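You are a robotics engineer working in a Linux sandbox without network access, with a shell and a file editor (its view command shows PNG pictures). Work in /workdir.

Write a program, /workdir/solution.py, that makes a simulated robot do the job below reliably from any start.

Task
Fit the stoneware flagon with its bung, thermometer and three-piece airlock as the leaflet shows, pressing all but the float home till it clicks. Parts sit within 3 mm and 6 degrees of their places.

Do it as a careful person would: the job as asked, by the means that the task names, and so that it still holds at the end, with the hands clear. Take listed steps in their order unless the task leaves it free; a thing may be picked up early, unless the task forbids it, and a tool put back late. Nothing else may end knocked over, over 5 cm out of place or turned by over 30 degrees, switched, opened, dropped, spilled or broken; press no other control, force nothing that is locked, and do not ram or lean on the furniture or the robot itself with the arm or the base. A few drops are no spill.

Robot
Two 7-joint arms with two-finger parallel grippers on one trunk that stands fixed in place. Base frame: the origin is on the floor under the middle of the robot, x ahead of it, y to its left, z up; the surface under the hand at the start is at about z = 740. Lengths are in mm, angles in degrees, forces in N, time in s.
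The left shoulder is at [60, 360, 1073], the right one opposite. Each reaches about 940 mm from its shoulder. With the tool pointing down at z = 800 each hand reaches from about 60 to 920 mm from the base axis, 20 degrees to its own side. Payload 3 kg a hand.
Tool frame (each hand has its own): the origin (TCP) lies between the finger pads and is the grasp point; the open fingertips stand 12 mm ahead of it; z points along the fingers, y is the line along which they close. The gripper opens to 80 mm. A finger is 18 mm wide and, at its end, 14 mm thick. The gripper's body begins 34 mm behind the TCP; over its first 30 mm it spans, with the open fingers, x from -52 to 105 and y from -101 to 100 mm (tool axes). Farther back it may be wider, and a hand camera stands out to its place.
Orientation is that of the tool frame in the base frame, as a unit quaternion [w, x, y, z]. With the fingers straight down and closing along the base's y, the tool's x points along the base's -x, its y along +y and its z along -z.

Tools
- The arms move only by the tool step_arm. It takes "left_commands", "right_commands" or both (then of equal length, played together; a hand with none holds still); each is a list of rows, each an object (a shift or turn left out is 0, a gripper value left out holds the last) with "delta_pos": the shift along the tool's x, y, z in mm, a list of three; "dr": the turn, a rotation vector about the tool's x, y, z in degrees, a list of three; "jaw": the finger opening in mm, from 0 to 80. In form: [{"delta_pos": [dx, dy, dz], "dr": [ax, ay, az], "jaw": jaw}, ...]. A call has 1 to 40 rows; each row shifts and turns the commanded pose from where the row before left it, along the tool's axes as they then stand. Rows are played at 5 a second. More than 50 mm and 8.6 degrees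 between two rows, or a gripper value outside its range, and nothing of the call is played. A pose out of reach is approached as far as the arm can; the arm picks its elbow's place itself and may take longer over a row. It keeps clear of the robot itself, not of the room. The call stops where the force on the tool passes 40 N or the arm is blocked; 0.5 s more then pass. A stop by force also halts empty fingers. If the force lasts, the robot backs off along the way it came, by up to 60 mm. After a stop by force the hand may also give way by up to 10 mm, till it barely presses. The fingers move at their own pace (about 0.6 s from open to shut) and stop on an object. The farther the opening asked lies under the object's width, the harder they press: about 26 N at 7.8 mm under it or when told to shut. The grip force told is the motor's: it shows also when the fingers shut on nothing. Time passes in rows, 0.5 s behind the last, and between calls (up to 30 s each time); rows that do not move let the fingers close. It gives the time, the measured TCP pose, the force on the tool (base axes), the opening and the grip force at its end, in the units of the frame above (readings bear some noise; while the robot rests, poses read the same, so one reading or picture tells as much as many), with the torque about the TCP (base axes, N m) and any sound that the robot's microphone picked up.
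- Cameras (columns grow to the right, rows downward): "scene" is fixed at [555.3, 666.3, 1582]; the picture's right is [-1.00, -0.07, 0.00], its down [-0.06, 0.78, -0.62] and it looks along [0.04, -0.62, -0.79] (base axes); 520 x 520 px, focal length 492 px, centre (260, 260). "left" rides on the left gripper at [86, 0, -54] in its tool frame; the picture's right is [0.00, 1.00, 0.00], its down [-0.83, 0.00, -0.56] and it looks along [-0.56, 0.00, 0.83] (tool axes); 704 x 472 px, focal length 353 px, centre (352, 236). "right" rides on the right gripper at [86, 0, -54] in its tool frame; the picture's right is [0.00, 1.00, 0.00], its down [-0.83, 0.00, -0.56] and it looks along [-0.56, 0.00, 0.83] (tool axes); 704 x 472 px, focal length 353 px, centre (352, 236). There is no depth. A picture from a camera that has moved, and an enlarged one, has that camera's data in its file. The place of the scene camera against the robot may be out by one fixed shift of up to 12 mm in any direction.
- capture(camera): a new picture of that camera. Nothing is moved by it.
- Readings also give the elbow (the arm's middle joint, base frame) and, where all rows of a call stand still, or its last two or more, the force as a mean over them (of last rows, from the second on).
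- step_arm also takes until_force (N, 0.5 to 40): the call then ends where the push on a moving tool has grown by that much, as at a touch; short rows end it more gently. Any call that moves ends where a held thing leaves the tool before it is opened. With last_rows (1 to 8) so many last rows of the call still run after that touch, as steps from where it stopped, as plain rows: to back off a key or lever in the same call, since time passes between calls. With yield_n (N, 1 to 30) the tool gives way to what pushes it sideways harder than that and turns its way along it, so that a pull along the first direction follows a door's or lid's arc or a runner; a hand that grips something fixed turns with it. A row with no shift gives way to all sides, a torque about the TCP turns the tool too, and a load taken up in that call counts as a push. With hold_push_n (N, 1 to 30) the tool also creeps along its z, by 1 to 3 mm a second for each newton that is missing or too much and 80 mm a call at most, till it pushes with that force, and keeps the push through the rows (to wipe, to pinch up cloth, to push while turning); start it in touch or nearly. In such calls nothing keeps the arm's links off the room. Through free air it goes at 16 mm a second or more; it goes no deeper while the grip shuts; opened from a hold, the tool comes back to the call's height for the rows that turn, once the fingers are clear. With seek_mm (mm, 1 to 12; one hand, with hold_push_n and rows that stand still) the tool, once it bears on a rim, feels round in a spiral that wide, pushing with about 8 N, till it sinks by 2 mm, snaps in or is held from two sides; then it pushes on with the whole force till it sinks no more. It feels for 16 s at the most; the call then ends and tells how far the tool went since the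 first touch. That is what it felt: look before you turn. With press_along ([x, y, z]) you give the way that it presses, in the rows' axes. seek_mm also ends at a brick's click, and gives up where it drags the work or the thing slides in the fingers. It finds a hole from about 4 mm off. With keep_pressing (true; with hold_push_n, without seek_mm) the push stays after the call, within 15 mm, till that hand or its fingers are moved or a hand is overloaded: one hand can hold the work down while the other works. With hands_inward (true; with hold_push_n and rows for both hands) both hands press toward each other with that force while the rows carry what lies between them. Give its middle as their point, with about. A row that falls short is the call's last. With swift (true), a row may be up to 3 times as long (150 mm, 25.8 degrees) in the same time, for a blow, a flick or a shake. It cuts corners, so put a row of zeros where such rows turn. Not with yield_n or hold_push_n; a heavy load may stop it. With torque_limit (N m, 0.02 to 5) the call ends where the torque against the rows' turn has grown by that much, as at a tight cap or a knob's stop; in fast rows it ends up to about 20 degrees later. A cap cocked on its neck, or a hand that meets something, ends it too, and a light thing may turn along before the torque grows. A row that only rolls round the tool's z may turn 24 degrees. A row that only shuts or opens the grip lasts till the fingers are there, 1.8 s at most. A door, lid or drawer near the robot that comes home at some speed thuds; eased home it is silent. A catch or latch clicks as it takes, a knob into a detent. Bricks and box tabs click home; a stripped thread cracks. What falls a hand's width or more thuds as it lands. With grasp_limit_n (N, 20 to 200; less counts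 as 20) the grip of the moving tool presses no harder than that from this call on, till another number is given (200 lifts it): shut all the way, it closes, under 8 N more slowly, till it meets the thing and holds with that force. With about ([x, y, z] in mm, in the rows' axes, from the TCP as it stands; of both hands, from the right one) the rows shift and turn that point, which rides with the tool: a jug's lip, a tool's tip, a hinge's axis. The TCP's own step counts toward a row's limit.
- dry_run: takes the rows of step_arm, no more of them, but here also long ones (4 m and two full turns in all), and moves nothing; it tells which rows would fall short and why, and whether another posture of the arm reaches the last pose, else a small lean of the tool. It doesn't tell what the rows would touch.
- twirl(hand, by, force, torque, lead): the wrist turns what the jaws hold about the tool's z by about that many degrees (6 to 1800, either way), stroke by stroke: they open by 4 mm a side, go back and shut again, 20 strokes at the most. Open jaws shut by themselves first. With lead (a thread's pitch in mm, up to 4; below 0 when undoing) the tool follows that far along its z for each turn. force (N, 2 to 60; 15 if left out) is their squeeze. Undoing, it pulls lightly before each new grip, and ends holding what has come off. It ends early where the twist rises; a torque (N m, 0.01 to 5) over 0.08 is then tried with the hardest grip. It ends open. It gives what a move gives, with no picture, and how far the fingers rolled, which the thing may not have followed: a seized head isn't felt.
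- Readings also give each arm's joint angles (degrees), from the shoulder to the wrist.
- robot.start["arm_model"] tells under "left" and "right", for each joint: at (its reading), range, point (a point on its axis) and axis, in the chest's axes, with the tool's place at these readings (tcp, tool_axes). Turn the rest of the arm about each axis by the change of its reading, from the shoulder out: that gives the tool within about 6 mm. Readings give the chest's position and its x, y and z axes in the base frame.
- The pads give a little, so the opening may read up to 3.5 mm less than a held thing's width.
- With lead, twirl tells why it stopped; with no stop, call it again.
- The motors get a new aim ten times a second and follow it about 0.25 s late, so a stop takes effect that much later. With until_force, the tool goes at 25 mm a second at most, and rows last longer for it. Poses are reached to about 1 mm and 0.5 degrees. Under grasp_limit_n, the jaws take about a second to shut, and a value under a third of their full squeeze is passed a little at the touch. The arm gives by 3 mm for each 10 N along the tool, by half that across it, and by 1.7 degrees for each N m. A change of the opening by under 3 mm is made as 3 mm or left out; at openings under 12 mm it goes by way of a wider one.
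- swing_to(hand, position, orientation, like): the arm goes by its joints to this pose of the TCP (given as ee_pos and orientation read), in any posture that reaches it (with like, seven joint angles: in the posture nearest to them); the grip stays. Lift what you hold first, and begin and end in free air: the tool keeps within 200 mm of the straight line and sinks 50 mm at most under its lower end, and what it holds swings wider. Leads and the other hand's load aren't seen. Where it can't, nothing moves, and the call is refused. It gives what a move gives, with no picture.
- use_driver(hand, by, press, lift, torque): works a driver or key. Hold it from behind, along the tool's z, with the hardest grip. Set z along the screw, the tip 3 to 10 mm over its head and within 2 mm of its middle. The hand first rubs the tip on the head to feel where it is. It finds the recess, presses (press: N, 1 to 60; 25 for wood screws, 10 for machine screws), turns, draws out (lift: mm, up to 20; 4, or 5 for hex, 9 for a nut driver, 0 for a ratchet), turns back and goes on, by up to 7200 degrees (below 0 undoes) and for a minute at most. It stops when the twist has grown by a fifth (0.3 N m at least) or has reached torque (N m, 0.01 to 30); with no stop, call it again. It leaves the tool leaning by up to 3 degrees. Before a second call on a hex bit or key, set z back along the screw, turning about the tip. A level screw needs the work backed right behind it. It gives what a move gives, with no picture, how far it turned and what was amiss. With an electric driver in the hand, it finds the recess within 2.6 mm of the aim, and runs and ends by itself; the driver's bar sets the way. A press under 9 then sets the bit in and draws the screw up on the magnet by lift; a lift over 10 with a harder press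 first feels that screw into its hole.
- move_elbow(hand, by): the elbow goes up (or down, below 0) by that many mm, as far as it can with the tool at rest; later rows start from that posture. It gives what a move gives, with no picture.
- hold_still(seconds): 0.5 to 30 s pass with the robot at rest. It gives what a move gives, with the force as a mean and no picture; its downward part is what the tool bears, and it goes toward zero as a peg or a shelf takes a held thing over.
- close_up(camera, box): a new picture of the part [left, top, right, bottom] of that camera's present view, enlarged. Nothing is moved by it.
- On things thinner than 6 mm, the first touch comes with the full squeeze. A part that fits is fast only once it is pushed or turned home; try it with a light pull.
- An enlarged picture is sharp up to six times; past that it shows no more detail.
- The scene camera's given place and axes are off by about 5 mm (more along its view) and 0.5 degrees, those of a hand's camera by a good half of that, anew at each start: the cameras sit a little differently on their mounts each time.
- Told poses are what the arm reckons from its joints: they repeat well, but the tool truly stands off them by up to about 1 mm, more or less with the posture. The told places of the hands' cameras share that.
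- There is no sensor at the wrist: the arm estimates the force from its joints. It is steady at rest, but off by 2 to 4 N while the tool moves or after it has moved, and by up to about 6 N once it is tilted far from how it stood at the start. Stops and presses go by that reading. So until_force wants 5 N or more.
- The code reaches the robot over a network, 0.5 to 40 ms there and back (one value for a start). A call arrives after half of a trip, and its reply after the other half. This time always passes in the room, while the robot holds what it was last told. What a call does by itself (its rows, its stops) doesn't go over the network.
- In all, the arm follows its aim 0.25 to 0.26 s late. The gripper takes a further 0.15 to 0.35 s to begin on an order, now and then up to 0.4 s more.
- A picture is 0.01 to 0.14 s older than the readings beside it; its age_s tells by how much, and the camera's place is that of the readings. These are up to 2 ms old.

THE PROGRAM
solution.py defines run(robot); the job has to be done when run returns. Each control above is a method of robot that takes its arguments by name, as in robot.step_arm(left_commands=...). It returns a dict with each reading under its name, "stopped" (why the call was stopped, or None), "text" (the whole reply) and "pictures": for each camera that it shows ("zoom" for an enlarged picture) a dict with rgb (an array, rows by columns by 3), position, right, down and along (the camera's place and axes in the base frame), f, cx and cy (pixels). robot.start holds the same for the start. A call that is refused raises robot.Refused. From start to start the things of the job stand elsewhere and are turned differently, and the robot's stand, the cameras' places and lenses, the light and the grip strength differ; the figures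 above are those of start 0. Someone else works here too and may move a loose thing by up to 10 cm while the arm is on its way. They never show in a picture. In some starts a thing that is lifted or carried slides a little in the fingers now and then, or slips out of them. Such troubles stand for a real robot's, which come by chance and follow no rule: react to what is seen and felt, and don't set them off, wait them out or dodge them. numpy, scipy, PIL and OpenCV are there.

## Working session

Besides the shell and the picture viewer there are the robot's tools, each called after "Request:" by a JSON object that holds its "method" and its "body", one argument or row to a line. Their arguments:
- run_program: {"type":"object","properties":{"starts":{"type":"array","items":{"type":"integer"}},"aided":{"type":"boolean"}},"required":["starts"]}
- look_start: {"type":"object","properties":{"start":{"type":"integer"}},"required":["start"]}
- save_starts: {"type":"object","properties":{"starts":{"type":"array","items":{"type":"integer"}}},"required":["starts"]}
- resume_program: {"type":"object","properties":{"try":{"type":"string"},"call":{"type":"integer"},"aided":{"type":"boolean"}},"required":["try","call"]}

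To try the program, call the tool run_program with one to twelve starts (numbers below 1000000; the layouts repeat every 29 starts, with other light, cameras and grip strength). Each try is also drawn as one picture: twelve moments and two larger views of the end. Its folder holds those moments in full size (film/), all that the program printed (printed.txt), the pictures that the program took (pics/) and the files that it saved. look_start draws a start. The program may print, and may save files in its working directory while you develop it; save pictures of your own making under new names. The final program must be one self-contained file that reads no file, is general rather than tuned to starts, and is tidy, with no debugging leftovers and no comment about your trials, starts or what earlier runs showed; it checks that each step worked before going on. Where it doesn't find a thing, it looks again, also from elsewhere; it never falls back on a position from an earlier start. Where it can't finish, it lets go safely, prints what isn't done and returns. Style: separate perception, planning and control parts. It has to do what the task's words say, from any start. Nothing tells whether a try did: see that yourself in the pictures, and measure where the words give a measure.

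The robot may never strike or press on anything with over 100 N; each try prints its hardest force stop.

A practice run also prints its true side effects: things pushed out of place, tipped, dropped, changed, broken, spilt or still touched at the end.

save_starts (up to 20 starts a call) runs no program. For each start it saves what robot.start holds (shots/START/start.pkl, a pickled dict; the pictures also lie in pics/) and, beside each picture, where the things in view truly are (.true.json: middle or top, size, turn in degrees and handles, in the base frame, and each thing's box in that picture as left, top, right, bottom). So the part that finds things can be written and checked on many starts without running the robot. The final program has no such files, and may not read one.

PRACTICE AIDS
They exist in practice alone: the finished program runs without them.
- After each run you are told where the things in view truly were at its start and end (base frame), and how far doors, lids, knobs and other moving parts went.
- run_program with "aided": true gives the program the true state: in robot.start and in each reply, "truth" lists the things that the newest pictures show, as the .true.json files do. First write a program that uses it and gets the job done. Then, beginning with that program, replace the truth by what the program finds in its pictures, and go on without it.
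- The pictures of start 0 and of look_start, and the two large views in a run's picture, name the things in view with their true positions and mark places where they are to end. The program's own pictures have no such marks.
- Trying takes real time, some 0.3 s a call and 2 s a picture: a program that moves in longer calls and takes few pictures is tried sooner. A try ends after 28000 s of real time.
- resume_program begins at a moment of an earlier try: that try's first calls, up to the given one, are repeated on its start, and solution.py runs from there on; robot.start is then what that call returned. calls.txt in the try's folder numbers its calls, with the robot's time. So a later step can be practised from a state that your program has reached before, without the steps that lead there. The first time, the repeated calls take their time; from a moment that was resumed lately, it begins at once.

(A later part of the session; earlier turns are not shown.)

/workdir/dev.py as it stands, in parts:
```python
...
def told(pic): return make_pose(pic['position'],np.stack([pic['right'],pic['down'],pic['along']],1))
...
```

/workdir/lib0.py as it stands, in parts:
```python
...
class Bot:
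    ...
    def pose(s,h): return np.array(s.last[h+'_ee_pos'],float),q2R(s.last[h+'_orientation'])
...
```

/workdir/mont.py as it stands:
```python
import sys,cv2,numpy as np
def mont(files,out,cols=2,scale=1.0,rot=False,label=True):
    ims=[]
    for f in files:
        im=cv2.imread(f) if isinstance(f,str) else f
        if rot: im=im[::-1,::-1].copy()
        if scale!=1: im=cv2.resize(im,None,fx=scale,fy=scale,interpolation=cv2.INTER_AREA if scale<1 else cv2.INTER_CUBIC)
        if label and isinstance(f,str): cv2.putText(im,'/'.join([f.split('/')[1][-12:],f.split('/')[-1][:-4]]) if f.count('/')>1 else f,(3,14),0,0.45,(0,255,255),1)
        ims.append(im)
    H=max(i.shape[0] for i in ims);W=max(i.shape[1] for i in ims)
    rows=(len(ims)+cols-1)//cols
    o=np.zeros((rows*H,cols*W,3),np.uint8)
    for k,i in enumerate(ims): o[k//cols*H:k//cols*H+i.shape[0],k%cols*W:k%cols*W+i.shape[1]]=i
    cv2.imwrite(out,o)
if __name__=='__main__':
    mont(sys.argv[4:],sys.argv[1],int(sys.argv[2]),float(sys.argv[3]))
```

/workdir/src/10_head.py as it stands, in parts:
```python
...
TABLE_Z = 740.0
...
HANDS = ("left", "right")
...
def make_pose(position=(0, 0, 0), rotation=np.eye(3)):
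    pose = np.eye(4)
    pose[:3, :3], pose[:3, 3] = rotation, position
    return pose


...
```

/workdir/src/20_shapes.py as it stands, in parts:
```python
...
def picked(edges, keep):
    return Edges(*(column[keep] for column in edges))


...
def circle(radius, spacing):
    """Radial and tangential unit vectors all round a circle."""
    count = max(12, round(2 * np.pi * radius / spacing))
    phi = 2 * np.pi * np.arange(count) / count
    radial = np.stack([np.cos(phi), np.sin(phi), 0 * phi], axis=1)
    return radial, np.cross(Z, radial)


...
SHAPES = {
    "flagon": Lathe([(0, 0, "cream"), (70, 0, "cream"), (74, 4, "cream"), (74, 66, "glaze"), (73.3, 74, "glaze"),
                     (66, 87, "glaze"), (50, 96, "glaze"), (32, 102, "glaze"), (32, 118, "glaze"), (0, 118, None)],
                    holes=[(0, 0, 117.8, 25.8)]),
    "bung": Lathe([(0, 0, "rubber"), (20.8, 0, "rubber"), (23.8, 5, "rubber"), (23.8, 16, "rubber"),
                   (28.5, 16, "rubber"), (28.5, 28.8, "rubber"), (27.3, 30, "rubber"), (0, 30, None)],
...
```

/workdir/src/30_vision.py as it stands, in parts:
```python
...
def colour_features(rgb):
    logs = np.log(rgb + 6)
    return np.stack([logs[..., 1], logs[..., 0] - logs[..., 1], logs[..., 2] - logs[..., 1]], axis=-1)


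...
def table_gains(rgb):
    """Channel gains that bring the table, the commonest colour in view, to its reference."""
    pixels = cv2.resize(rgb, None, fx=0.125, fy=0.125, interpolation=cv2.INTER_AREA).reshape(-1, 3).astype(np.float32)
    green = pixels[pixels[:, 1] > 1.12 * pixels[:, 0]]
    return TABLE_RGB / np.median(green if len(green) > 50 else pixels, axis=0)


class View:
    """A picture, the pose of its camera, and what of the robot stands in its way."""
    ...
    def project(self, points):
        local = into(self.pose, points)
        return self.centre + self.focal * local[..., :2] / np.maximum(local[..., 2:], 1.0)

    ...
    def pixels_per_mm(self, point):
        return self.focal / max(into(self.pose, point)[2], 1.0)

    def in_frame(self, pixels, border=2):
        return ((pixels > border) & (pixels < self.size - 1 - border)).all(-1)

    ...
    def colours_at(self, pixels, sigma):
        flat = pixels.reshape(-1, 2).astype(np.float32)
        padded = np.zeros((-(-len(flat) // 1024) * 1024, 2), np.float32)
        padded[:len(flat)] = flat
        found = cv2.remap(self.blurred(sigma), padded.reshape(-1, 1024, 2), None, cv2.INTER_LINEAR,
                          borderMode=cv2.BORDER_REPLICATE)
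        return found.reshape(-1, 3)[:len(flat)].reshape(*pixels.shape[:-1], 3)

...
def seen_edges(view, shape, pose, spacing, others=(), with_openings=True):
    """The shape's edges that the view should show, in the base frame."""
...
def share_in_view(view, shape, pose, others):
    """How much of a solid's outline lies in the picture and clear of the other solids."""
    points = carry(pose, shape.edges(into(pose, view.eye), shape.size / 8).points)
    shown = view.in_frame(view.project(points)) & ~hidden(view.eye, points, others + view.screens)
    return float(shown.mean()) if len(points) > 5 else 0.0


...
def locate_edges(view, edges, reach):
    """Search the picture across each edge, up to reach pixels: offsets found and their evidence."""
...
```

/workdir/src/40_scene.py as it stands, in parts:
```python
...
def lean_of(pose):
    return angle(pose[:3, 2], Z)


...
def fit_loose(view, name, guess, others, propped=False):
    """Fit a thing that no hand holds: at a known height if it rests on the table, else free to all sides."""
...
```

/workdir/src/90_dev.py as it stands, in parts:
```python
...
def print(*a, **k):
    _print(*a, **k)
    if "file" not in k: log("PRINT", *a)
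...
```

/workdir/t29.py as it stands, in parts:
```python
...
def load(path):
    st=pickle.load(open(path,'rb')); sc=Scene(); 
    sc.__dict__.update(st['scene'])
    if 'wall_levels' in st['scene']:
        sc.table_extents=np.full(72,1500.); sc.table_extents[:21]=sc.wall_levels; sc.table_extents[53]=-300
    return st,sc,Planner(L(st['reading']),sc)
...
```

View /workdir/v/u24_float.png

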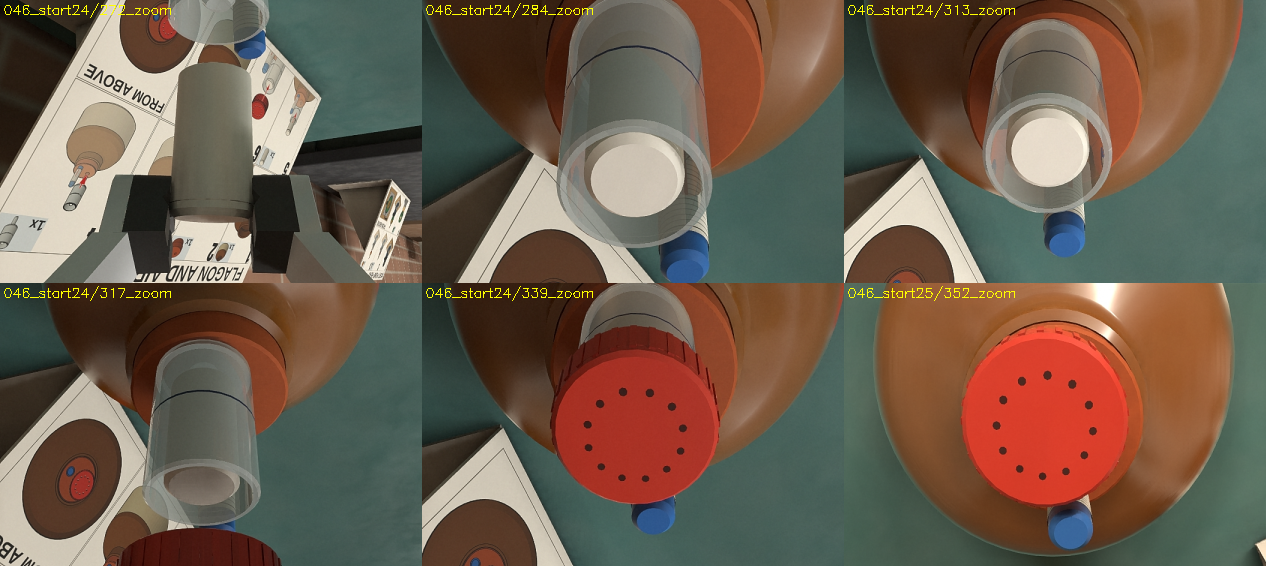

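Request:
{"method": "run_program", "body": {
  "starts": [1001,2002,3003,4004,5005,6006,7007,8008,9009,10010,11011,12012],
  "aided": false
}}

```text
start 1001: the program ran to its end; ended at 324 s after 268 calls; force stops 0; side effects: none; picture: runs/047_start1001/film.png
truly, at the start (base frame, mm): stoneware flagon middle [739.0, 117.0, 799.0], turned -10.0 degrees; airlock float middle [570.0, 276.0, 759.0], turned -30.0 degrees; two-hole bung middle [487.0, 89.0, 755.0], turned -112.0 degrees; thermometer middle [722.0, -130.0, 800.0], turned -95.0 degrees; airlock cup middle [625.0, -144.0, 756.0], turned -145.0 degrees; airlock cap middle [516.0, 421.0, 747.0], turned 99.0 degrees; leaflet middle [834.0, 442.0, 873.0], turned -98.0 degrees; oak block middle [724.0, -93.0, 758.0], turned -95.0 degrees
truly, at the end (base frame, mm): stoneware flagon middle [739.0, 117.0, 799.0], turned -10.0 degrees; airlock float middle [728.0, 121.0, 900.0], turned -30.0 degrees; two-hole bung middle [739.0, 117.0, 857.0], turned -21.0 degrees; thermometer middle [755.0, 111.0, 863.0], turned -93.0 degrees; airlock cup middle [728.0, 121.0, 883.0], turned -172.0 degrees; airlock cap middle [728.0, 121.0, 919.0], turned 175.0 degrees
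All parts are fitted.

start 2002: the program ran to its end; ended at 365 s after 298 calls; force stops 0; side effects: none; picture: runs/047_start2002/film.png
truly, at the start (base frame, mm): stoneware flagon middle [701.0, -81.0, 799.0], turned 74.0 degrees; airlock float middle [390.0, 30.0, 759.0], turned -40.0 degrees; two-hole bung middle [701.0, 174.0, 755.0], turned 178.0 degrees; thermometer middle [739.0, -358.0, 800.0], turned -104.0 degrees; airlock cup middle [522.0, -120.0, 756.0], turned -17.0 degrees; airlock cap middle [556.0, 22.0, 747.0], turned -113.0 degrees; oak block middle [747.0, -322.0, 758.0], turned -104.0 degrees
truly, at the end (base frame, mm): stoneware flagon middle [702.0, -80.0, 799.0], turned 74.0 degrees; two-hole bung middle [702.0, -80.0, 857.0], turned -92.0 degrees; thermometer middle [701.0, -97.0, 863.0], turned -103.0 degrees; airlock cup middle [702.0, -68.0, 883.0], turned 113.0 degrees; airlock cap middle [702.0, -68.0, 919.0], turned -113.0 degrees
bung: the bung is no longer under the fingers
All parts are fitted.

start 3003: the program ran to its end; ended at 340 s after 267 calls; force stops 0; side effects: none; picture: runs/047_start3003/film.png
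truly, at the start (base frame, mm): stoneware flagon middle [531.0, -69.0, 799.0], turned 174.0 degrees; airlock float middle [617.0, 64.0, 759.0], turned -173.0 degrees; two-hole bung middle [615.0, 135.0, 755.0], turned -57.0 degrees; thermometer middle [592.0, -396.0, 800.0], turned -104.0 degrees; airlock cup middle [689.0, 49.0, 756.0], turned 110.0 degrees; airlock cap middle [743.0, 172.0, 747.0], turned -45.0 degrees; oak block middle [600.0, -360.0, 758.0], turned -104.0 degrees
truly, at the end (base frame, mm): stoneware flagon middle [529.0, -68.0, 799.0], turned 174.0 degrees; airlock float middle [529.0, -56.0, 900.0], turned -172.0 degrees; two-hole bung middle [529.0, -68.0, 857.0], turned -86.0 degrees; thermometer middle [530.0, -85.0, 863.0], turned -101.0 degrees; airlock cup middle [528.0, -56.0, 883.0], turned 105.0 degrees; airlock cap middle [528.0, -56.0, 919.0], turned -60.0 degrees; oak block middle [601.0, -364.0, 758.0], turned -102.0 degrees
All parts are fitted.

start 4004: the program ran to its end; ended at 378 s after 293 calls; force stops 0; side effects: none; picture: runs/047_start4004/film.png
truly, at the start (base frame, mm): stoneware flagon middle [604.0, 107.0, 799.0], turned -111.0 degrees; airlock float middle [679.0, 246.0, 759.0], turned -51.0 degrees; two-hole bung middle [641.0, 317.0, 755.0], turned 18.0 degrees; thermometer middle [626.0, -114.0, 800.0], turned -77.0 degrees; airlock cup middle [746.0, -91.0, 756.0], turned -38.0 degrees; airlock cap middle [565.0, 418.0, 747.0], turned 9.0 degrees; oak block middle [617.0, -78.0, 758.0], turned -77.0 degrees
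truly, at the end (base frame, mm): stoneware flagon middle [602.0, 103.0, 799.0], turned -110.0 degrees; airlock float middle [593.0, 96.0, 900.0], turned -35.0 degrees; two-hole bung middle [602.0, 103.0, 857.0], turned 34.0 degrees; thermometer middle [616.0, 112.0, 863.0], turned -77.0 degrees; airlock cup middle [592.0, 96.0, 883.0], turned 172.0 degrees; airlock cap middle [592.0, 96.0, 919.0], turned 10.0 degrees
All parts are fitted.

start 5005: the program ran to its end; ended at 316 s after 267 calls; force stops 0; side effects: none; picture: runs/047_start5005/film.png
truly, at the start (base frame, mm): stoneware flagon middle [468.0, 31.0, 799.0], turned 32.0 degrees; airlock float middle [710.0, -64.0, 759.0], turned 129.0 degrees; two-hole bung middle [677.0, 128.0, 755.0], turned 133.0 degrees; thermometer middle [712.0, -334.0, 800.0], turned -63.0 degrees; airlock cup middle [505.0, -201.0, 756.0], turned -35.0 degrees; airlock cap middle [451.0, 194.0, 747.0], turned 138.0 degrees; oak block middle [695.0, -301.0, 758.0], turned -63.0 degrees
truly, at the end (base frame, mm): stoneware flagon middle [468.0, 30.0, 799.0], turned 32.0 degrees; airlock float middle [467.0, 18.0, 900.0], turned 142.0 degrees; two-hole bung middle [468.0, 30.0, 857.0], turned 91.0 degrees; thermometer middle [467.0, 47.0, 863.0], turned -63.0 degrees; airlock cup middle [468.0, 18.0, 883.0], turned -73.0 degrees; airlock cap middle [468.0, 18.0, 919.0], turned 169.0 degrees
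All parts are fitted.

start 6006: the program ran to its end; ended at 388 s after 311 calls; force stops 0; side effects: none; picture: runs/047_start6006/film.png
truly, at the start (base frame, mm): stoneware flagon middle [498.0, 5.0, 799.0], turned -89.0 degrees; airlock float middle [787.0, 136.0, 759.0], turned 161.0 degrees; two-hole bung middle [691.0, 85.0, 755.0], turned 112.0 degrees; thermometer middle [671.0, -217.0, 800.0], turned -73.0 degrees; airlock cup middle [546.0, -260.0, 756.0], turned 20.0 degrees; airlock cap middle [566.0, 250.0, 747.0], turned 115.0 degrees; oak block middle [660.0, -182.0, 758.0], turned -73.0 degrees
truly, at the end (base frame, mm): stoneware flagon middle [498.0, 6.0, 799.0], turned -89.0 degrees; airlock float middle [510.0, 10.0, 900.0], turned 161.0 degrees; two-hole bung middle [498.0, 6.0, 857.0], turned -157.0 degrees; thermometer middle [483.0, -1.0, 863.0], turned -79.0 degrees; airlock cup middle [509.0, 10.0, 883.0], turned 141.0 degrees; airlock cap middle [509.0, 10.0, 919.0], turned 130.0 degrees
cup: the cup is no longer under the fingers
All parts are fitted.

start 7007: the program ran to its end; ended at 361 s after 284 calls; force stops 0; side effects: none; picture: runs/047_start7007/film.png
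truly, at the start (base frame, mm): stoneware flagon middle [691.0, 69.0, 799.0], turned -5.0 degrees; airlock float middle [431.0, 134.0, 759.0], turned 80.0 degrees; two-hole bung middle [686.0, 253.0, 755.0], turned 89.0 degrees; thermometer middle [742.0, -283.0, 800.0], turned -74.0 degrees; airlock cup middle [588.0, -305.0, 756.0], turned 165.0 degrees; airlock cap middle [560.0, 202.0, 747.0], turned -4.0 degrees; oak block middle [731.0, -247.0, 758.0], turned -74.0 degrees
truly, at the end (base frame, mm): stoneware flagon middle [694.0, 68.0, 799.0], turned -4.0 degrees; two-hole bung middle [694.0, 68.0, 857.0], turned 89.0 degrees; thermometer middle [694.0, 85.0, 863.0], turned -77.0 degrees; airlock cup middle [694.0, 56.0, 883.0], turned -75.0 degrees; airlock cap middle [694.0, 56.0, 919.0], turned 11.0 degrees
All parts are fitted.

start 8008: the program ran to its end; ended at 437 s after 350 calls; force stops 0; side effects: none; picture: runs/047_start8008/film.png
truly, at the start (base frame, mm): stoneware flagon middle [467.0, 16.0, 799.0], turned 89.0 degrees; airlock float middle [628.0, 233.0, 759.0], turned 16.0 degrees; two-hole bung middle [707.0, 84.0, 755.0], turned -81.0 degrees; thermometer middle [603.0, -287.0, 800.0], turned -116.0 degrees; airlock cup middle [725.0, -188.0, 756.0], turned 171.0 degrees; airlock cap middle [805.0, -36.0, 747.0], turned -94.0 degrees; oak block middle [618.0, -253.0, 758.0], turned -116.0 degrees; leaflet middle [899.0, 307.0, 873.0], turned -96.0 degrees
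truly, at the end (base frame, mm): stoneware flagon middle [467.0, 16.0, 799.0], turned 89.0 degrees; airlock float middle [477.0, 11.0, 900.0], turned 16.0 degrees; two-hole bung middle [467.0, 16.0, 857.0], turned 151.0 degrees; thermometer middle [452.0, 24.0, 863.0], turned -118.0 degrees; airlock cup middle [477.0, 10.0, 883.0], turned -15.0 degrees; airlock cap middle [477.0, 10.0, 919.0], turned -124.0 degrees
bung: the flagon is not where it was
bung: the flagon is not where it was
All parts are fitted.

start 9009: the program ran to its end; ended at 380 s after 317 calls; force stops 0; side effects: none; picture: runs/047_start9009/film.png
truly, at the start (base frame, mm): stoneware flagon middle [708.0, -23.0, 799.0], turned -108.0 degrees; airlock float middle [585.0, 190.0, 759.0], turned 58.0 degrees; two-hole bung middle [561.0, -73.0, 755.0], turned 4.0 degrees; thermometer middle [709.0, -243.0, 800.0], turned -66.0 degrees; airlock cup middle [571.0, -187.0, 756.0], turned -122.0 degrees; airlock cap middle [506.0, 81.0, 747.0], turned -134.0 degrees; oak block middle [693.0, -210.0, 758.0], turned -66.0 degrees
truly, at the end (base frame, mm): stoneware flagon middle [707.0, -23.0, 799.0], turned -108.0 degrees; airlock float middle [696.0, -21.0, 900.0], turned 58.0 degrees; two-hole bung middle [707.0, -23.0, 857.0], turned -11.0 degrees; thermometer middle [724.0, -27.0, 863.0], turned -64.0 degrees; airlock cup middle [696.0, -21.0, 883.0], turned 174.0 degrees; airlock cap middle [696.0, -21.0, 919.0], turned -164.0 degrees
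cup: the cup can't be made out in the fingers
cup: the cup can't be made out in the fingers
All parts are fitted.

start 10010: the program ran to its end; ended at 320 s after 269 calls; force stops 0; side effects: none; picture: runs/047_start10010/film.png
truly, at the start (base frame, mm): stoneware flagon middle [646.0, 18.0, 799.0], turned -8.0 degrees; airlock float middle [760.0, 106.0, 759.0], turned 6.0 degrees; two-hole bung middle [664.0, 259.0, 755.0], turned 62.0 degrees; thermometer middle [581.0, -201.0, 800.0], turned -66.0 degrees; airlock cup middle [811.0, -199.0, 756.0], turned 39.0 degrees; airlock cap middle [535.0, 237.0, 747.0], turned 131.0 degrees; oak block middle [566.0, -167.0, 758.0], turned -66.0 degrees; leaflet middle [924.0, 181.0, 873.0], turned -99.0 degrees
truly, at the end (base frame, mm): stoneware flagon middle [646.0, 18.0, 799.0], turned -8.0 degrees; airlock float middle [646.0, 4.0, 900.0], turned 6.0 degrees; two-hole bung middle [646.0, 18.0, 857.0], turned 92.0 degrees; thermometer middle [645.0, 35.0, 863.0], turned -64.0 degrees; airlock cup middle [646.0, 6.0, 883.0], turned -76.0 degrees; airlock cap middle [646.0, 6.0, 919.0], turned 145.0 degrees
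All parts are fitted.

start 11011: the program ran to its end; ended at 374 s after 304 calls; force stops 0; side effects: none; picture: runs/047_start11011/film.png
truly, at the start (base frame, mm): stoneware flagon middle [713.0, 68.0, 799.0], turned -82.0 degrees; airlock float middle [508.0, 72.0, 759.0], turned 160.0 degrees; two-hole bung middle [424.0, -3.0, 755.0], turned 143.0 degrees; thermometer middle [691.0, -144.0, 800.0], turned -56.0 degrees; airlock cup middle [804.0, -95.0, 756.0], turned 97.0 degrees; airlock cap middle [564.0, 219.0, 747.0], turned -158.0 degrees; oak block middle [670.0, -114.0, 758.0], turned -56.0 degrees
truly, at the end (base frame, mm): stoneware flagon middle [713.0, 67.0, 799.0], turned -82.0 degrees; airlock float middle [712.0, 56.0, 900.0], turned 144.0 degrees; two-hole bung middle [713.0, 67.0, 857.0], turned 84.0 degrees; thermometer middle [715.0, 84.0, 863.0], turned -72.0 degrees; airlock cup middle [712.0, 55.0, 883.0], turned -74.0 degrees; airlock cap middle [712.0, 55.0, 919.0], turned 172.0 degrees
cap: the cap is no longer under the fingers
All parts are fitted.

start 12012: the program ran to its end; ended at 402 s after 330 calls; force stops 0; side effects: none; picture: runs/047_start12012/film.png
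truly, at the start (base frame, mm): stoneware flagon middle [567.0, 176.0, 799.0], turned 150.0 degrees; airlock float middle [660.0, -37.0, 759.0], turned 81.0 degrees; two-hole bung middle [747.0, 267.0, 755.0], turned 58.0 degrees; thermometer middle [649.0, -295.0, 800.0], turned -111.0 degrees; airlock cup middle [560.0, -68.0, 756.0], turned -106.0 degrees; airlock cap middle [691.0, -147.0, 747.0], turned -159.0 degrees; oak block middle [661.0, -260.0, 758.0], turned -111.0 degrees
truly, at the end (base frame, mm): stoneware flagon middle [567.0, 176.0, 799.0], turned 150.0 degrees; airlock float middle [556.0, 175.0, 900.0], turned 78.0 degrees; two-hole bung middle [567.0, 176.0, 857.0], turned -2.0 degrees; thermometer middle [584.0, 175.0, 863.0], turned -113.0 degrees; airlock cup middle [555.0, 176.0, 883.0], turned -108.0 degrees; airlock cap middle [555.0, 176.0, 919.0], turned 170.0 degrees
cup: the cup slipped out of the fingers
float: the float is no longer under the fingers
All parts are fitted.
```

```bash
cd /workdir && for s in 2002 7007; do ls runs/047_start$s/pics/*.png | tail -8 | xargs -n1 basename | tr '\n' ' '; echo; done; ls runs/047_start8008/pics/*.png | head -70 | xargs -n1 basename | tr '\n' ' '; echo; ls runs/047_start9009/pics/*.png | xargs -n1 basename | tr '\n' ' '
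python3 mont.py v/u_float2.png 4 0.45 $(ls runs/047_start2002/pics/*zoom.png | tail -6 | sed -n '1p;3p;4p;6p') $(ls runs/047_start7007/pics/*zoom.png | tail -6 | sed -n '1p;3p;4p;6p')
```

```text
303_zoom.png 309_right.png 310_zoom.png 311_zoom.png 313_zoom.png 314_zoom.png 319_zoom.png 335_zoom.png 
289_zoom.png 294_right.png 295_zoom.png 296_zoom.png 299_zoom.png 300_zoom.png 308_zoom.png 321_zoom.png 
000_left.png 000_right.png 000_scene.png 007_zoom.png 008_zoom.png 011_zoom.png 012_zoom.png 013_left.png 014_zoom.png 015_zoom.png 016_zoom.png 017_zoom.png 018_zoom.png 019_zoom.png 020_zoom.png 027_zoom.png 028_zoom.png 030_zoom.png 031_zoom.png 032_right.png 033_zoom.png 034_zoom.png 039_left.png 040_zoom.png 045_right.png 046_zoom.png 051_left.png 056_right.png 061_left.png 062_zoom.png 071_left.png 072_zoom.png 077_zoom.png 079_zoom.png 084_zoom.png 090_left.png 091_zoom.png 092_zoom.png 093_zoom.png 098_right.png 099_zoom.png 105_left.png 106_zoom.png 107_zoom.png 108_zoom.png 118_left.png 119_zoom.png 122_left.png 123_zoom.png 132_left.png 133_zoom.png 136_zoom.png 138_zoom.png 143_zoom.png 149_left.png 150_zoom.png 151_zoom.png 154_zoom.png 155_zoom.png 161_zoom.png 178_zoom.png 185_right.png 186_zoom.png 189_zoom.png 192_zoom.png 196_zoom.png 202_right.png 203_zoom.png 204_zoom.png 207_zoom.png 
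000_left.png 000_right.png 000_scene.png 007_zoom.png 008_zoom.png 011_zoom.png 012_zoom.png 013_left.png 014_zoom.png 015_zoom.png 016_zoom.png 017_zoom.png 018_zoom.png 019_zoom.png 020_zoom.png 021_zoom.png 028_zoom.png 029_zoom.png 031_zoom.png 032_zoom.png 033_right.png 034_zoom.png 042_right.png 043_zoom.png 048_zoom.png 050_zoom.png 055_zoom.png 061_right.png 062_zoom.png 063_zoom.png 066_zoom.png 067_zoom.png 073_zoom.png 094_zoom.png 102_right.png 103_zoom.png 107_zoom.png 110_zoom.png 114_zoom.png 120_right.png 121_zoom.png 122_zoom.png 126_zoom.png 127_zoom.png 133_zoom.png 153_zoom.png 164_right.png 165_zoom.png 168_zoom.png 171_zoom.png 175_zoom.png 182_right.png 183_zoom.png 184_zoom.png 187_right.png 188_zoom.png 189_zoom.png 201_right.png 202_zoom.png 213_right.png 214_zoom.png 217_zoom.png 219_zoom.png 223_zoom.png 230_right.png 231_zoom.png 232_zoom.png 236_right.png 237_zoom.png 242_zoom.png 258_zoom.png 269_left.png 270_zoom.png 273_zoom.png 275_zoom.png 279_zoom.png 284_left.png 285_zoom.png 286_zoom.png 288_zoom.png 289_zoom.png 300_zoom.png 309_right.png 310_zoom.png 314_zoom.png 316_zoom.png 320_zoom.png 326_right.png 327_zoom.png 328_zoom.png 330_zoom.png 331_zoom.png 337_zoom.png 356_zoom.png 
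```

View /workdir/v/u_float2.png

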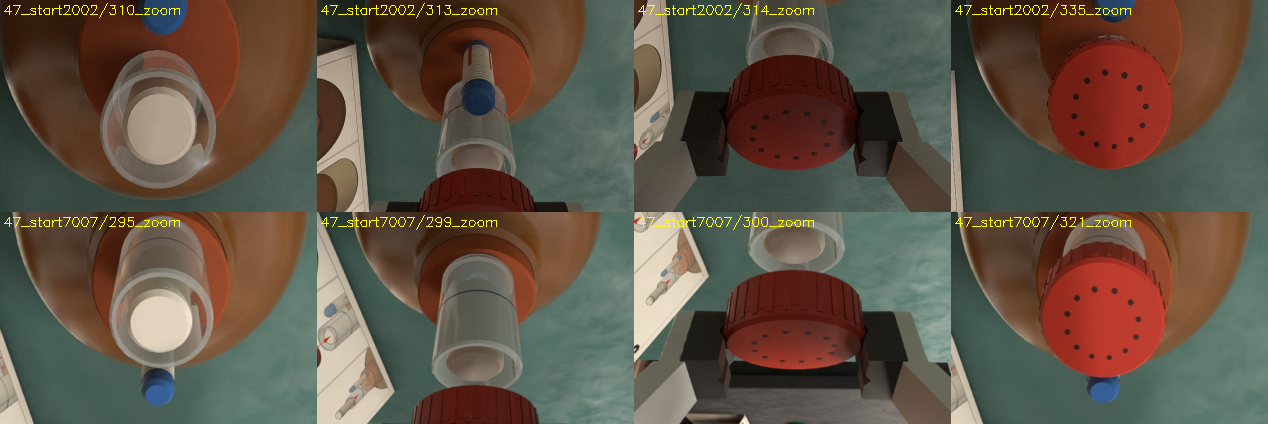

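```bash
cd /workdir && p=runs/047_start8008/pics && python3 mont.py v/u8008.png 4 0.5 $p/013_left.png $p/014_zoom.png $p/032_right.png $p/033_zoom.png $p/034_zoom.png $p/040_zoom.png $p/046_zoom.png $p/062_zoom.png $p/090_left.png $p/091_zoom.png $p/092_zoom.png $p/099_zoom.png $p/106_zoom.png $p/149_left.png $p/150_zoom.png $p/154_zoom.png; p=runs/047_start9009/pics && python3 mont.py v/u9009.png 4 0.5 $p/171_zoom.png $p/175_zoom.png $p/184_zoom.png $p/189_zoom.png $p/202_zoom.png $p/223_zoom.png $p/232_zoom.png $p/237_zoom.png
```

```text
(no output)
```

View /workdir/v/u8008.png

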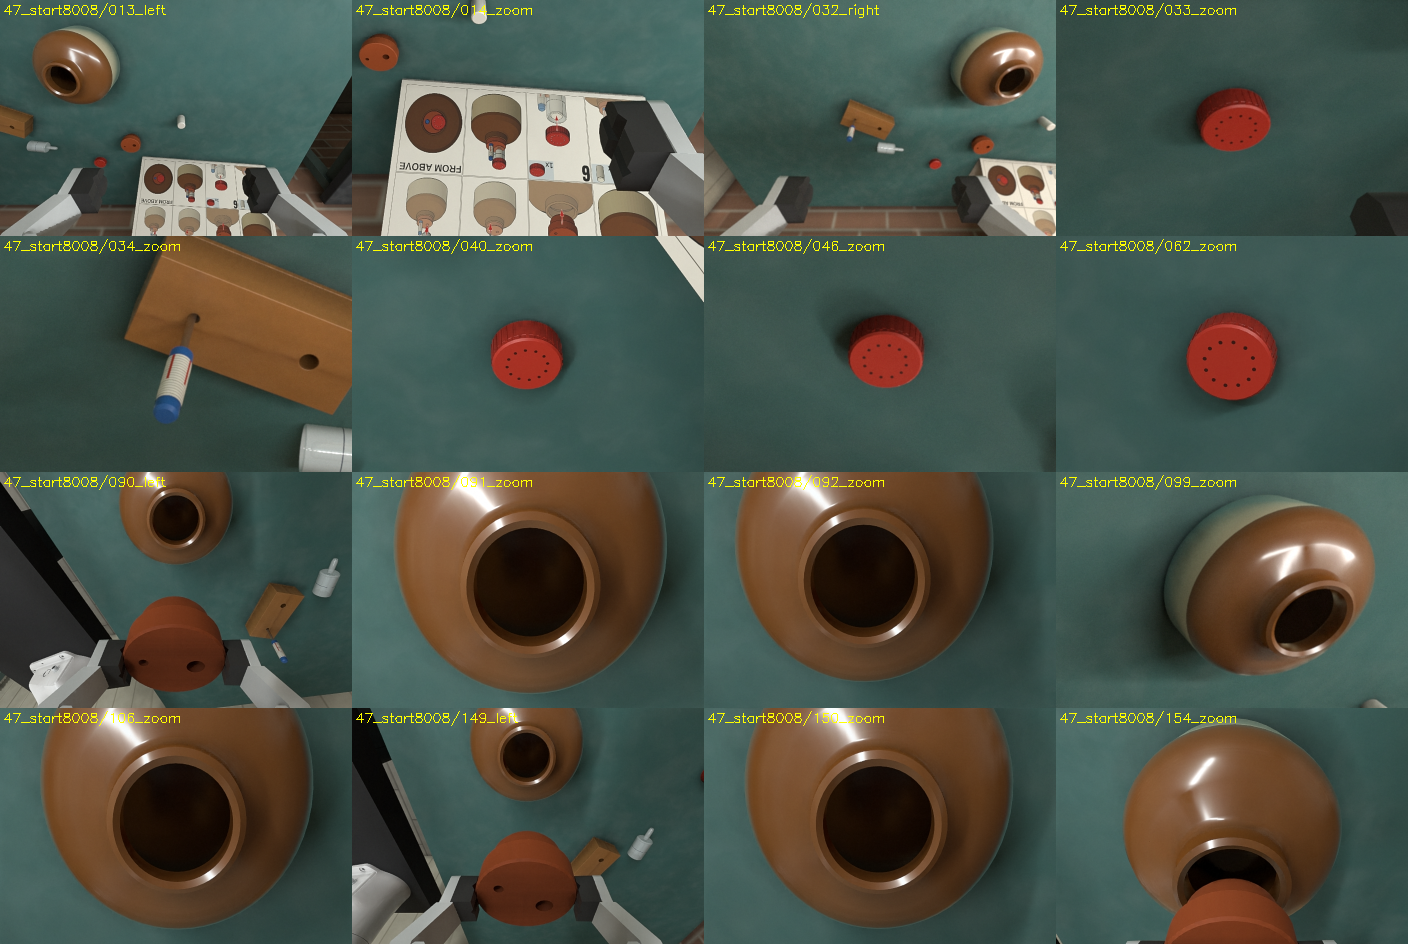

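View /workdir/v/u9009.png

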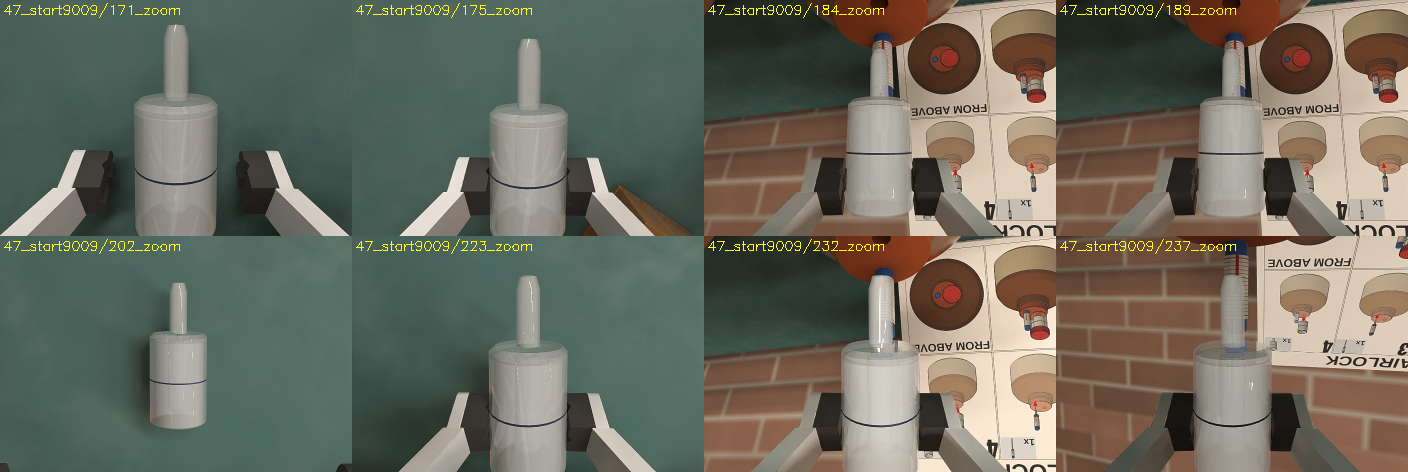

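```bash
cd /workdir && cat dev.py | head -60; cat runs/047_start8008/pics/091_zoom.json; echo; cat t39.py | head -50; ls shots | wc -l
```

```text
import glob,pickle,json,time
def build(upto=99):
    return ''.join(open(f).read() for f in sorted(glob.glob('/workdir/src/*.py')) if int(f.split('/')[-1][:2])<=upto)
exec(compile(build(89),'built','exec'))
from mont import mont
np.set_printoptions(precision=2,suppress=True,linewidth=160)
def told(pic): return make_pose(pic['position'],np.stack([pic['right'],pic['down'],pic['along']],1))
def draw(view,items,spacing=0.7,others=()):
    im=np.clip(view.rgb[:,:,::-1],0,255).astype('u1').copy()
    for shape,pose in items:
        e=seen_edges(view,shape,pose,max(spacing,3/view.pixels_per_mm(carry(pose,shape.centre))),list(others)+view.screens)
        for u,v in view.project(e.points):
            if abs(u)<5000 and abs(v)<5000: cv2.circle(im,(int(u*16),int(v*16)),10,(0,255,255),-1,cv2.LINE_AA,4)
    return im
NAMES={'stoneware flagon':'flagon','airlock float':'float','two-hole bung':'bung','thermometer':'thermometer','airlock cup':'cup','airlock cap':'cap','oak block':'block','leaflet':'leaflet'}
def true_pose(t):
    n=NAMES[t['name']]; sh=SHAPES[n]; c=np.array(t['centre'],float)
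    R=turn(Z,t['yaw'])
    if t['tilt']>45: R=R@turn(X,-90)
    return make_pose(c-R@Z*t['size'][2]/2,R)
MOUNTS=pickle.load(open('/workdir/v/mounts.pkl','rb'))
def cview(s,h,pr,pic,G):
    T=make_pose(*pr); return View(pic,T@MOUNTS[s,h]@inverse(T)@told(pic),G)

def load_view(path):
    d=pickle.load(open(path,'rb'))
    rgb=cv2.imdecode(d['png'],1)
    v=View(dict(rgb=rgb,f=d['f'],cx=d['centre'][0]+.5,cy=d['centre'][1]+.5),d['pose'],d['gains'],finger_solids(d['tool'],d['opening']))
    return d,v
{"position": [479.0, 66.0, 1060.8], "right": [0.9653, -0.2612, 0.0031], "down": [-0.2181, -0.7996, 0.5596], "along": [-0.1437, -0.5409, -0.8287], "f": 844.2, "cx": 356.5, "cy": 564.3, "age_s": 0.112}
from dev import *
import dev,sys
from multiprocessing import Pool
L=[l for l in pickle.load(open('v/capviews.pkl','rb')) if l[1]=='cap' and l[3] is not None and l[2]=='measure_hold']
big=[l for l in L if '029' in l[0] and l[3]>150]; L=[l for l in L if l not in big and l[0][5:8]>='024']+big[::20]
def cap(top): return Lathe([(0,0,'red'),(18.9,0,'red'),(19,12,'red'),(17.7,13,top),(0,13,None)],holes=[(*10.9*heading(30*k)[:2],13,0.9) for k in range(12)],spin_period=30.)
R0=COLOUR_RANGES.copy(); ri=COLOUR_NAMES.index('red')
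def setup(lo,k):
    dev.COLOUR_RANGES[:]=R0; dev.COLOUR_RANGES[ri,1,0]=lo
    def ev(inner,outer,colours):
        return likeness(inner,COLOUR_RANGES[colours])*contrast(inner,outer)*(1-np.where(colours==ri,k,0.5)*likeness(outer,R0[colours]))
    dev.edge_evidence=ev
V=[(0.55,.5),(0.55,.9),(0.3,.5),(0.3,.9),(0.2,1.)]
def one(l):
    f,name,m,t=l; d,v=load_view(f); g=d['guess']; others=[(SHAPES[k],p) for k,p in d['poses'].items() if k!=name]; out=[]
    for var in V:
        setup(*var); fit=fit_held(v,name,d['tool'],g,others)
        e=middle(name,fit.pose)-d['truth'][name]['centre']; out.append((fit.share,np.linalg.norm(e),abs(lean_of(fit.pose)-t)))
    return f[5:-4],90-angle(v.eye-middle(name,d['fit']),d['fit'][:3,2]),np.array(out)
with Pool(2) as p: R=p.map(one,L)
for f,e,o in R:
    if o[:,1].max()>2.5 or o[:,2].max()>4 or o[:,0].min()<.55: print(f,round(e),' | '.join(f'{a:.2f} {b:.1f} {c:.0f}' for a,b,c in o))
print(len(R)); print(np.mean([o for *_,o in R],0).T); print(np.median([o for *_,o in R],0).T)
20
```

```bash
cd /workdir && cat > t58.py <<'EOF'
from dev import *
import sys
def pic(run,n):
    p=json.load(open(f'runs/{run}/pics/{n}.json')); p['rgb']=cv2.imread(f'runs/{run}/pics/{n}.png')[:,:,::-1]; return p
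run='047_start8008'
G={h:table_gains(pic(run,'000_'+h)['rgb']) for h in HANDS}; print(G)
ims=[]
for n,h,name,pos in [('033','right','cap',(805,-36)),('040','left','cap',(805,-36)),('046','right','cap',(805,-36)),('062','left','cap',(805,-36)),('091','left','flagon',(467,16)),('099','right','flagon',(467,16)),('106','left','flagon',(467,16)),('150','left','flagon',(467,16)),('154','left','flagon',(467,16))]:
    p=pic(run,n+'_zoom'); v=View(p,told(p),G[h])
    f=fit_loose(v,name,make_pose([*pos,TABLE_Z]),[])
    e=seen_edges(v,SHAPES[name],f.pose,max(SHAPES[name].size/30,2.5/v.pixels_per_mm(f.pose[:3,3])))
    e=picked(e,v.in_frame(v.project(e.points),4))
    sc=v.pixels_per_mm(e.points.mean(0))
    px,nr,found,ev=locate_edges(v,e,max(3,0.5*sc))
    inner=colour_features(v.colours_at(px-3*nr,1)); outer=colour_features(v.colours_at(px+3*nr,1))
    print(n,name,round(f.share,2),f.count,f.pose[:3,3],round(lean_of(f.pose)),'ev>.15',np.mean(ev>.15).round(2),'inner',np.median(inner,0),'outer',np.median(outer,0), 'shown', share_in_view(v,SHAPES[name],f.pose,[]))
    im=np.clip(v.rgb[:,:,::-1],0,255).astype('u1').copy()
    for (u,w),k in zip(px,ev): cv2.circle(im,(int(u*16),int(w*16)),20,(0,255,0) if k>.15 else (255,0,255),-1,cv2.LINE_AA,4)
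    ims.append(im)
mont(ims,'v/t58.png',3,0.7)
EOF
python3 t58.py
```

```text
{'left': array([0.91, 0.94, 0.88], dtype=float32), 'right': array([1.03, 1.11, 1.08], dtype=float32)}
033 cap 0.31 502 [807.51 -32.42 740.01] 0 ev>.15 0.4 inner [ 3.82  1.07 -0.31] outer [ 3.98  1.08 -0.31] shown 1.0
040 cap 0.33 509 [803.25 -30.5  739.99] 0 ev>.15 0.41 inner [ 3.47  0.98 -0.3 ] outer [ 3.96  1.08 -0.31] shown 1.0
046 cap 0.31 514 [805.01 -31.49 740.02] 0 ev>.15 0.42 inner [ 3.79  0.89 -0.25] outer [ 4.11  1.   -0.27] shown 1.0
062 cap 0.67 513 [801.05 -34.15 740.  ] 0 ev>.15 0.75 inner [ 3.39  0.8  -0.24] outer [ 3.9   1.09 -0.31] shown 1.0
091 flagon 0.36 211 [467.9   21.57 739.98] 0 ev>.15 0.81 inner [ 4.31  0.26 -0.4 ] outer [ 4.23  0.27 -0.39] shown 0.7962962962962963
099 flagon 0.28 354 [466.63  20.41 740.01] 0 ev>.15 0.74 inner [ 4.44  0.15 -0.28] outer [ 4.6  -0.17 -0.21] shown 1.0
106 flagon 0.3 210 [467.38  21.8  739.98] 0 ev>.15 0.79 inner [ 4.2   0.26 -0.4 ] outer [ 4.12  0.27 -0.38] shown 0.7962962962962963
150 flagon 0.33 212 [466.48  21.51 739.98] 0 ev>.15 0.82 inner [ 4.19  0.26 -0.4 ] outer [ 4.16  0.28 -0.39] shown 0.7962962962962963
154 flagon 0.42 318 [466.24  20.75 740.02] 0 ev>.15 0.7 inner [ 4.27  0.17 -0.32] outer [ 4.22 -0.26 -0.14] shown 1.0
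```

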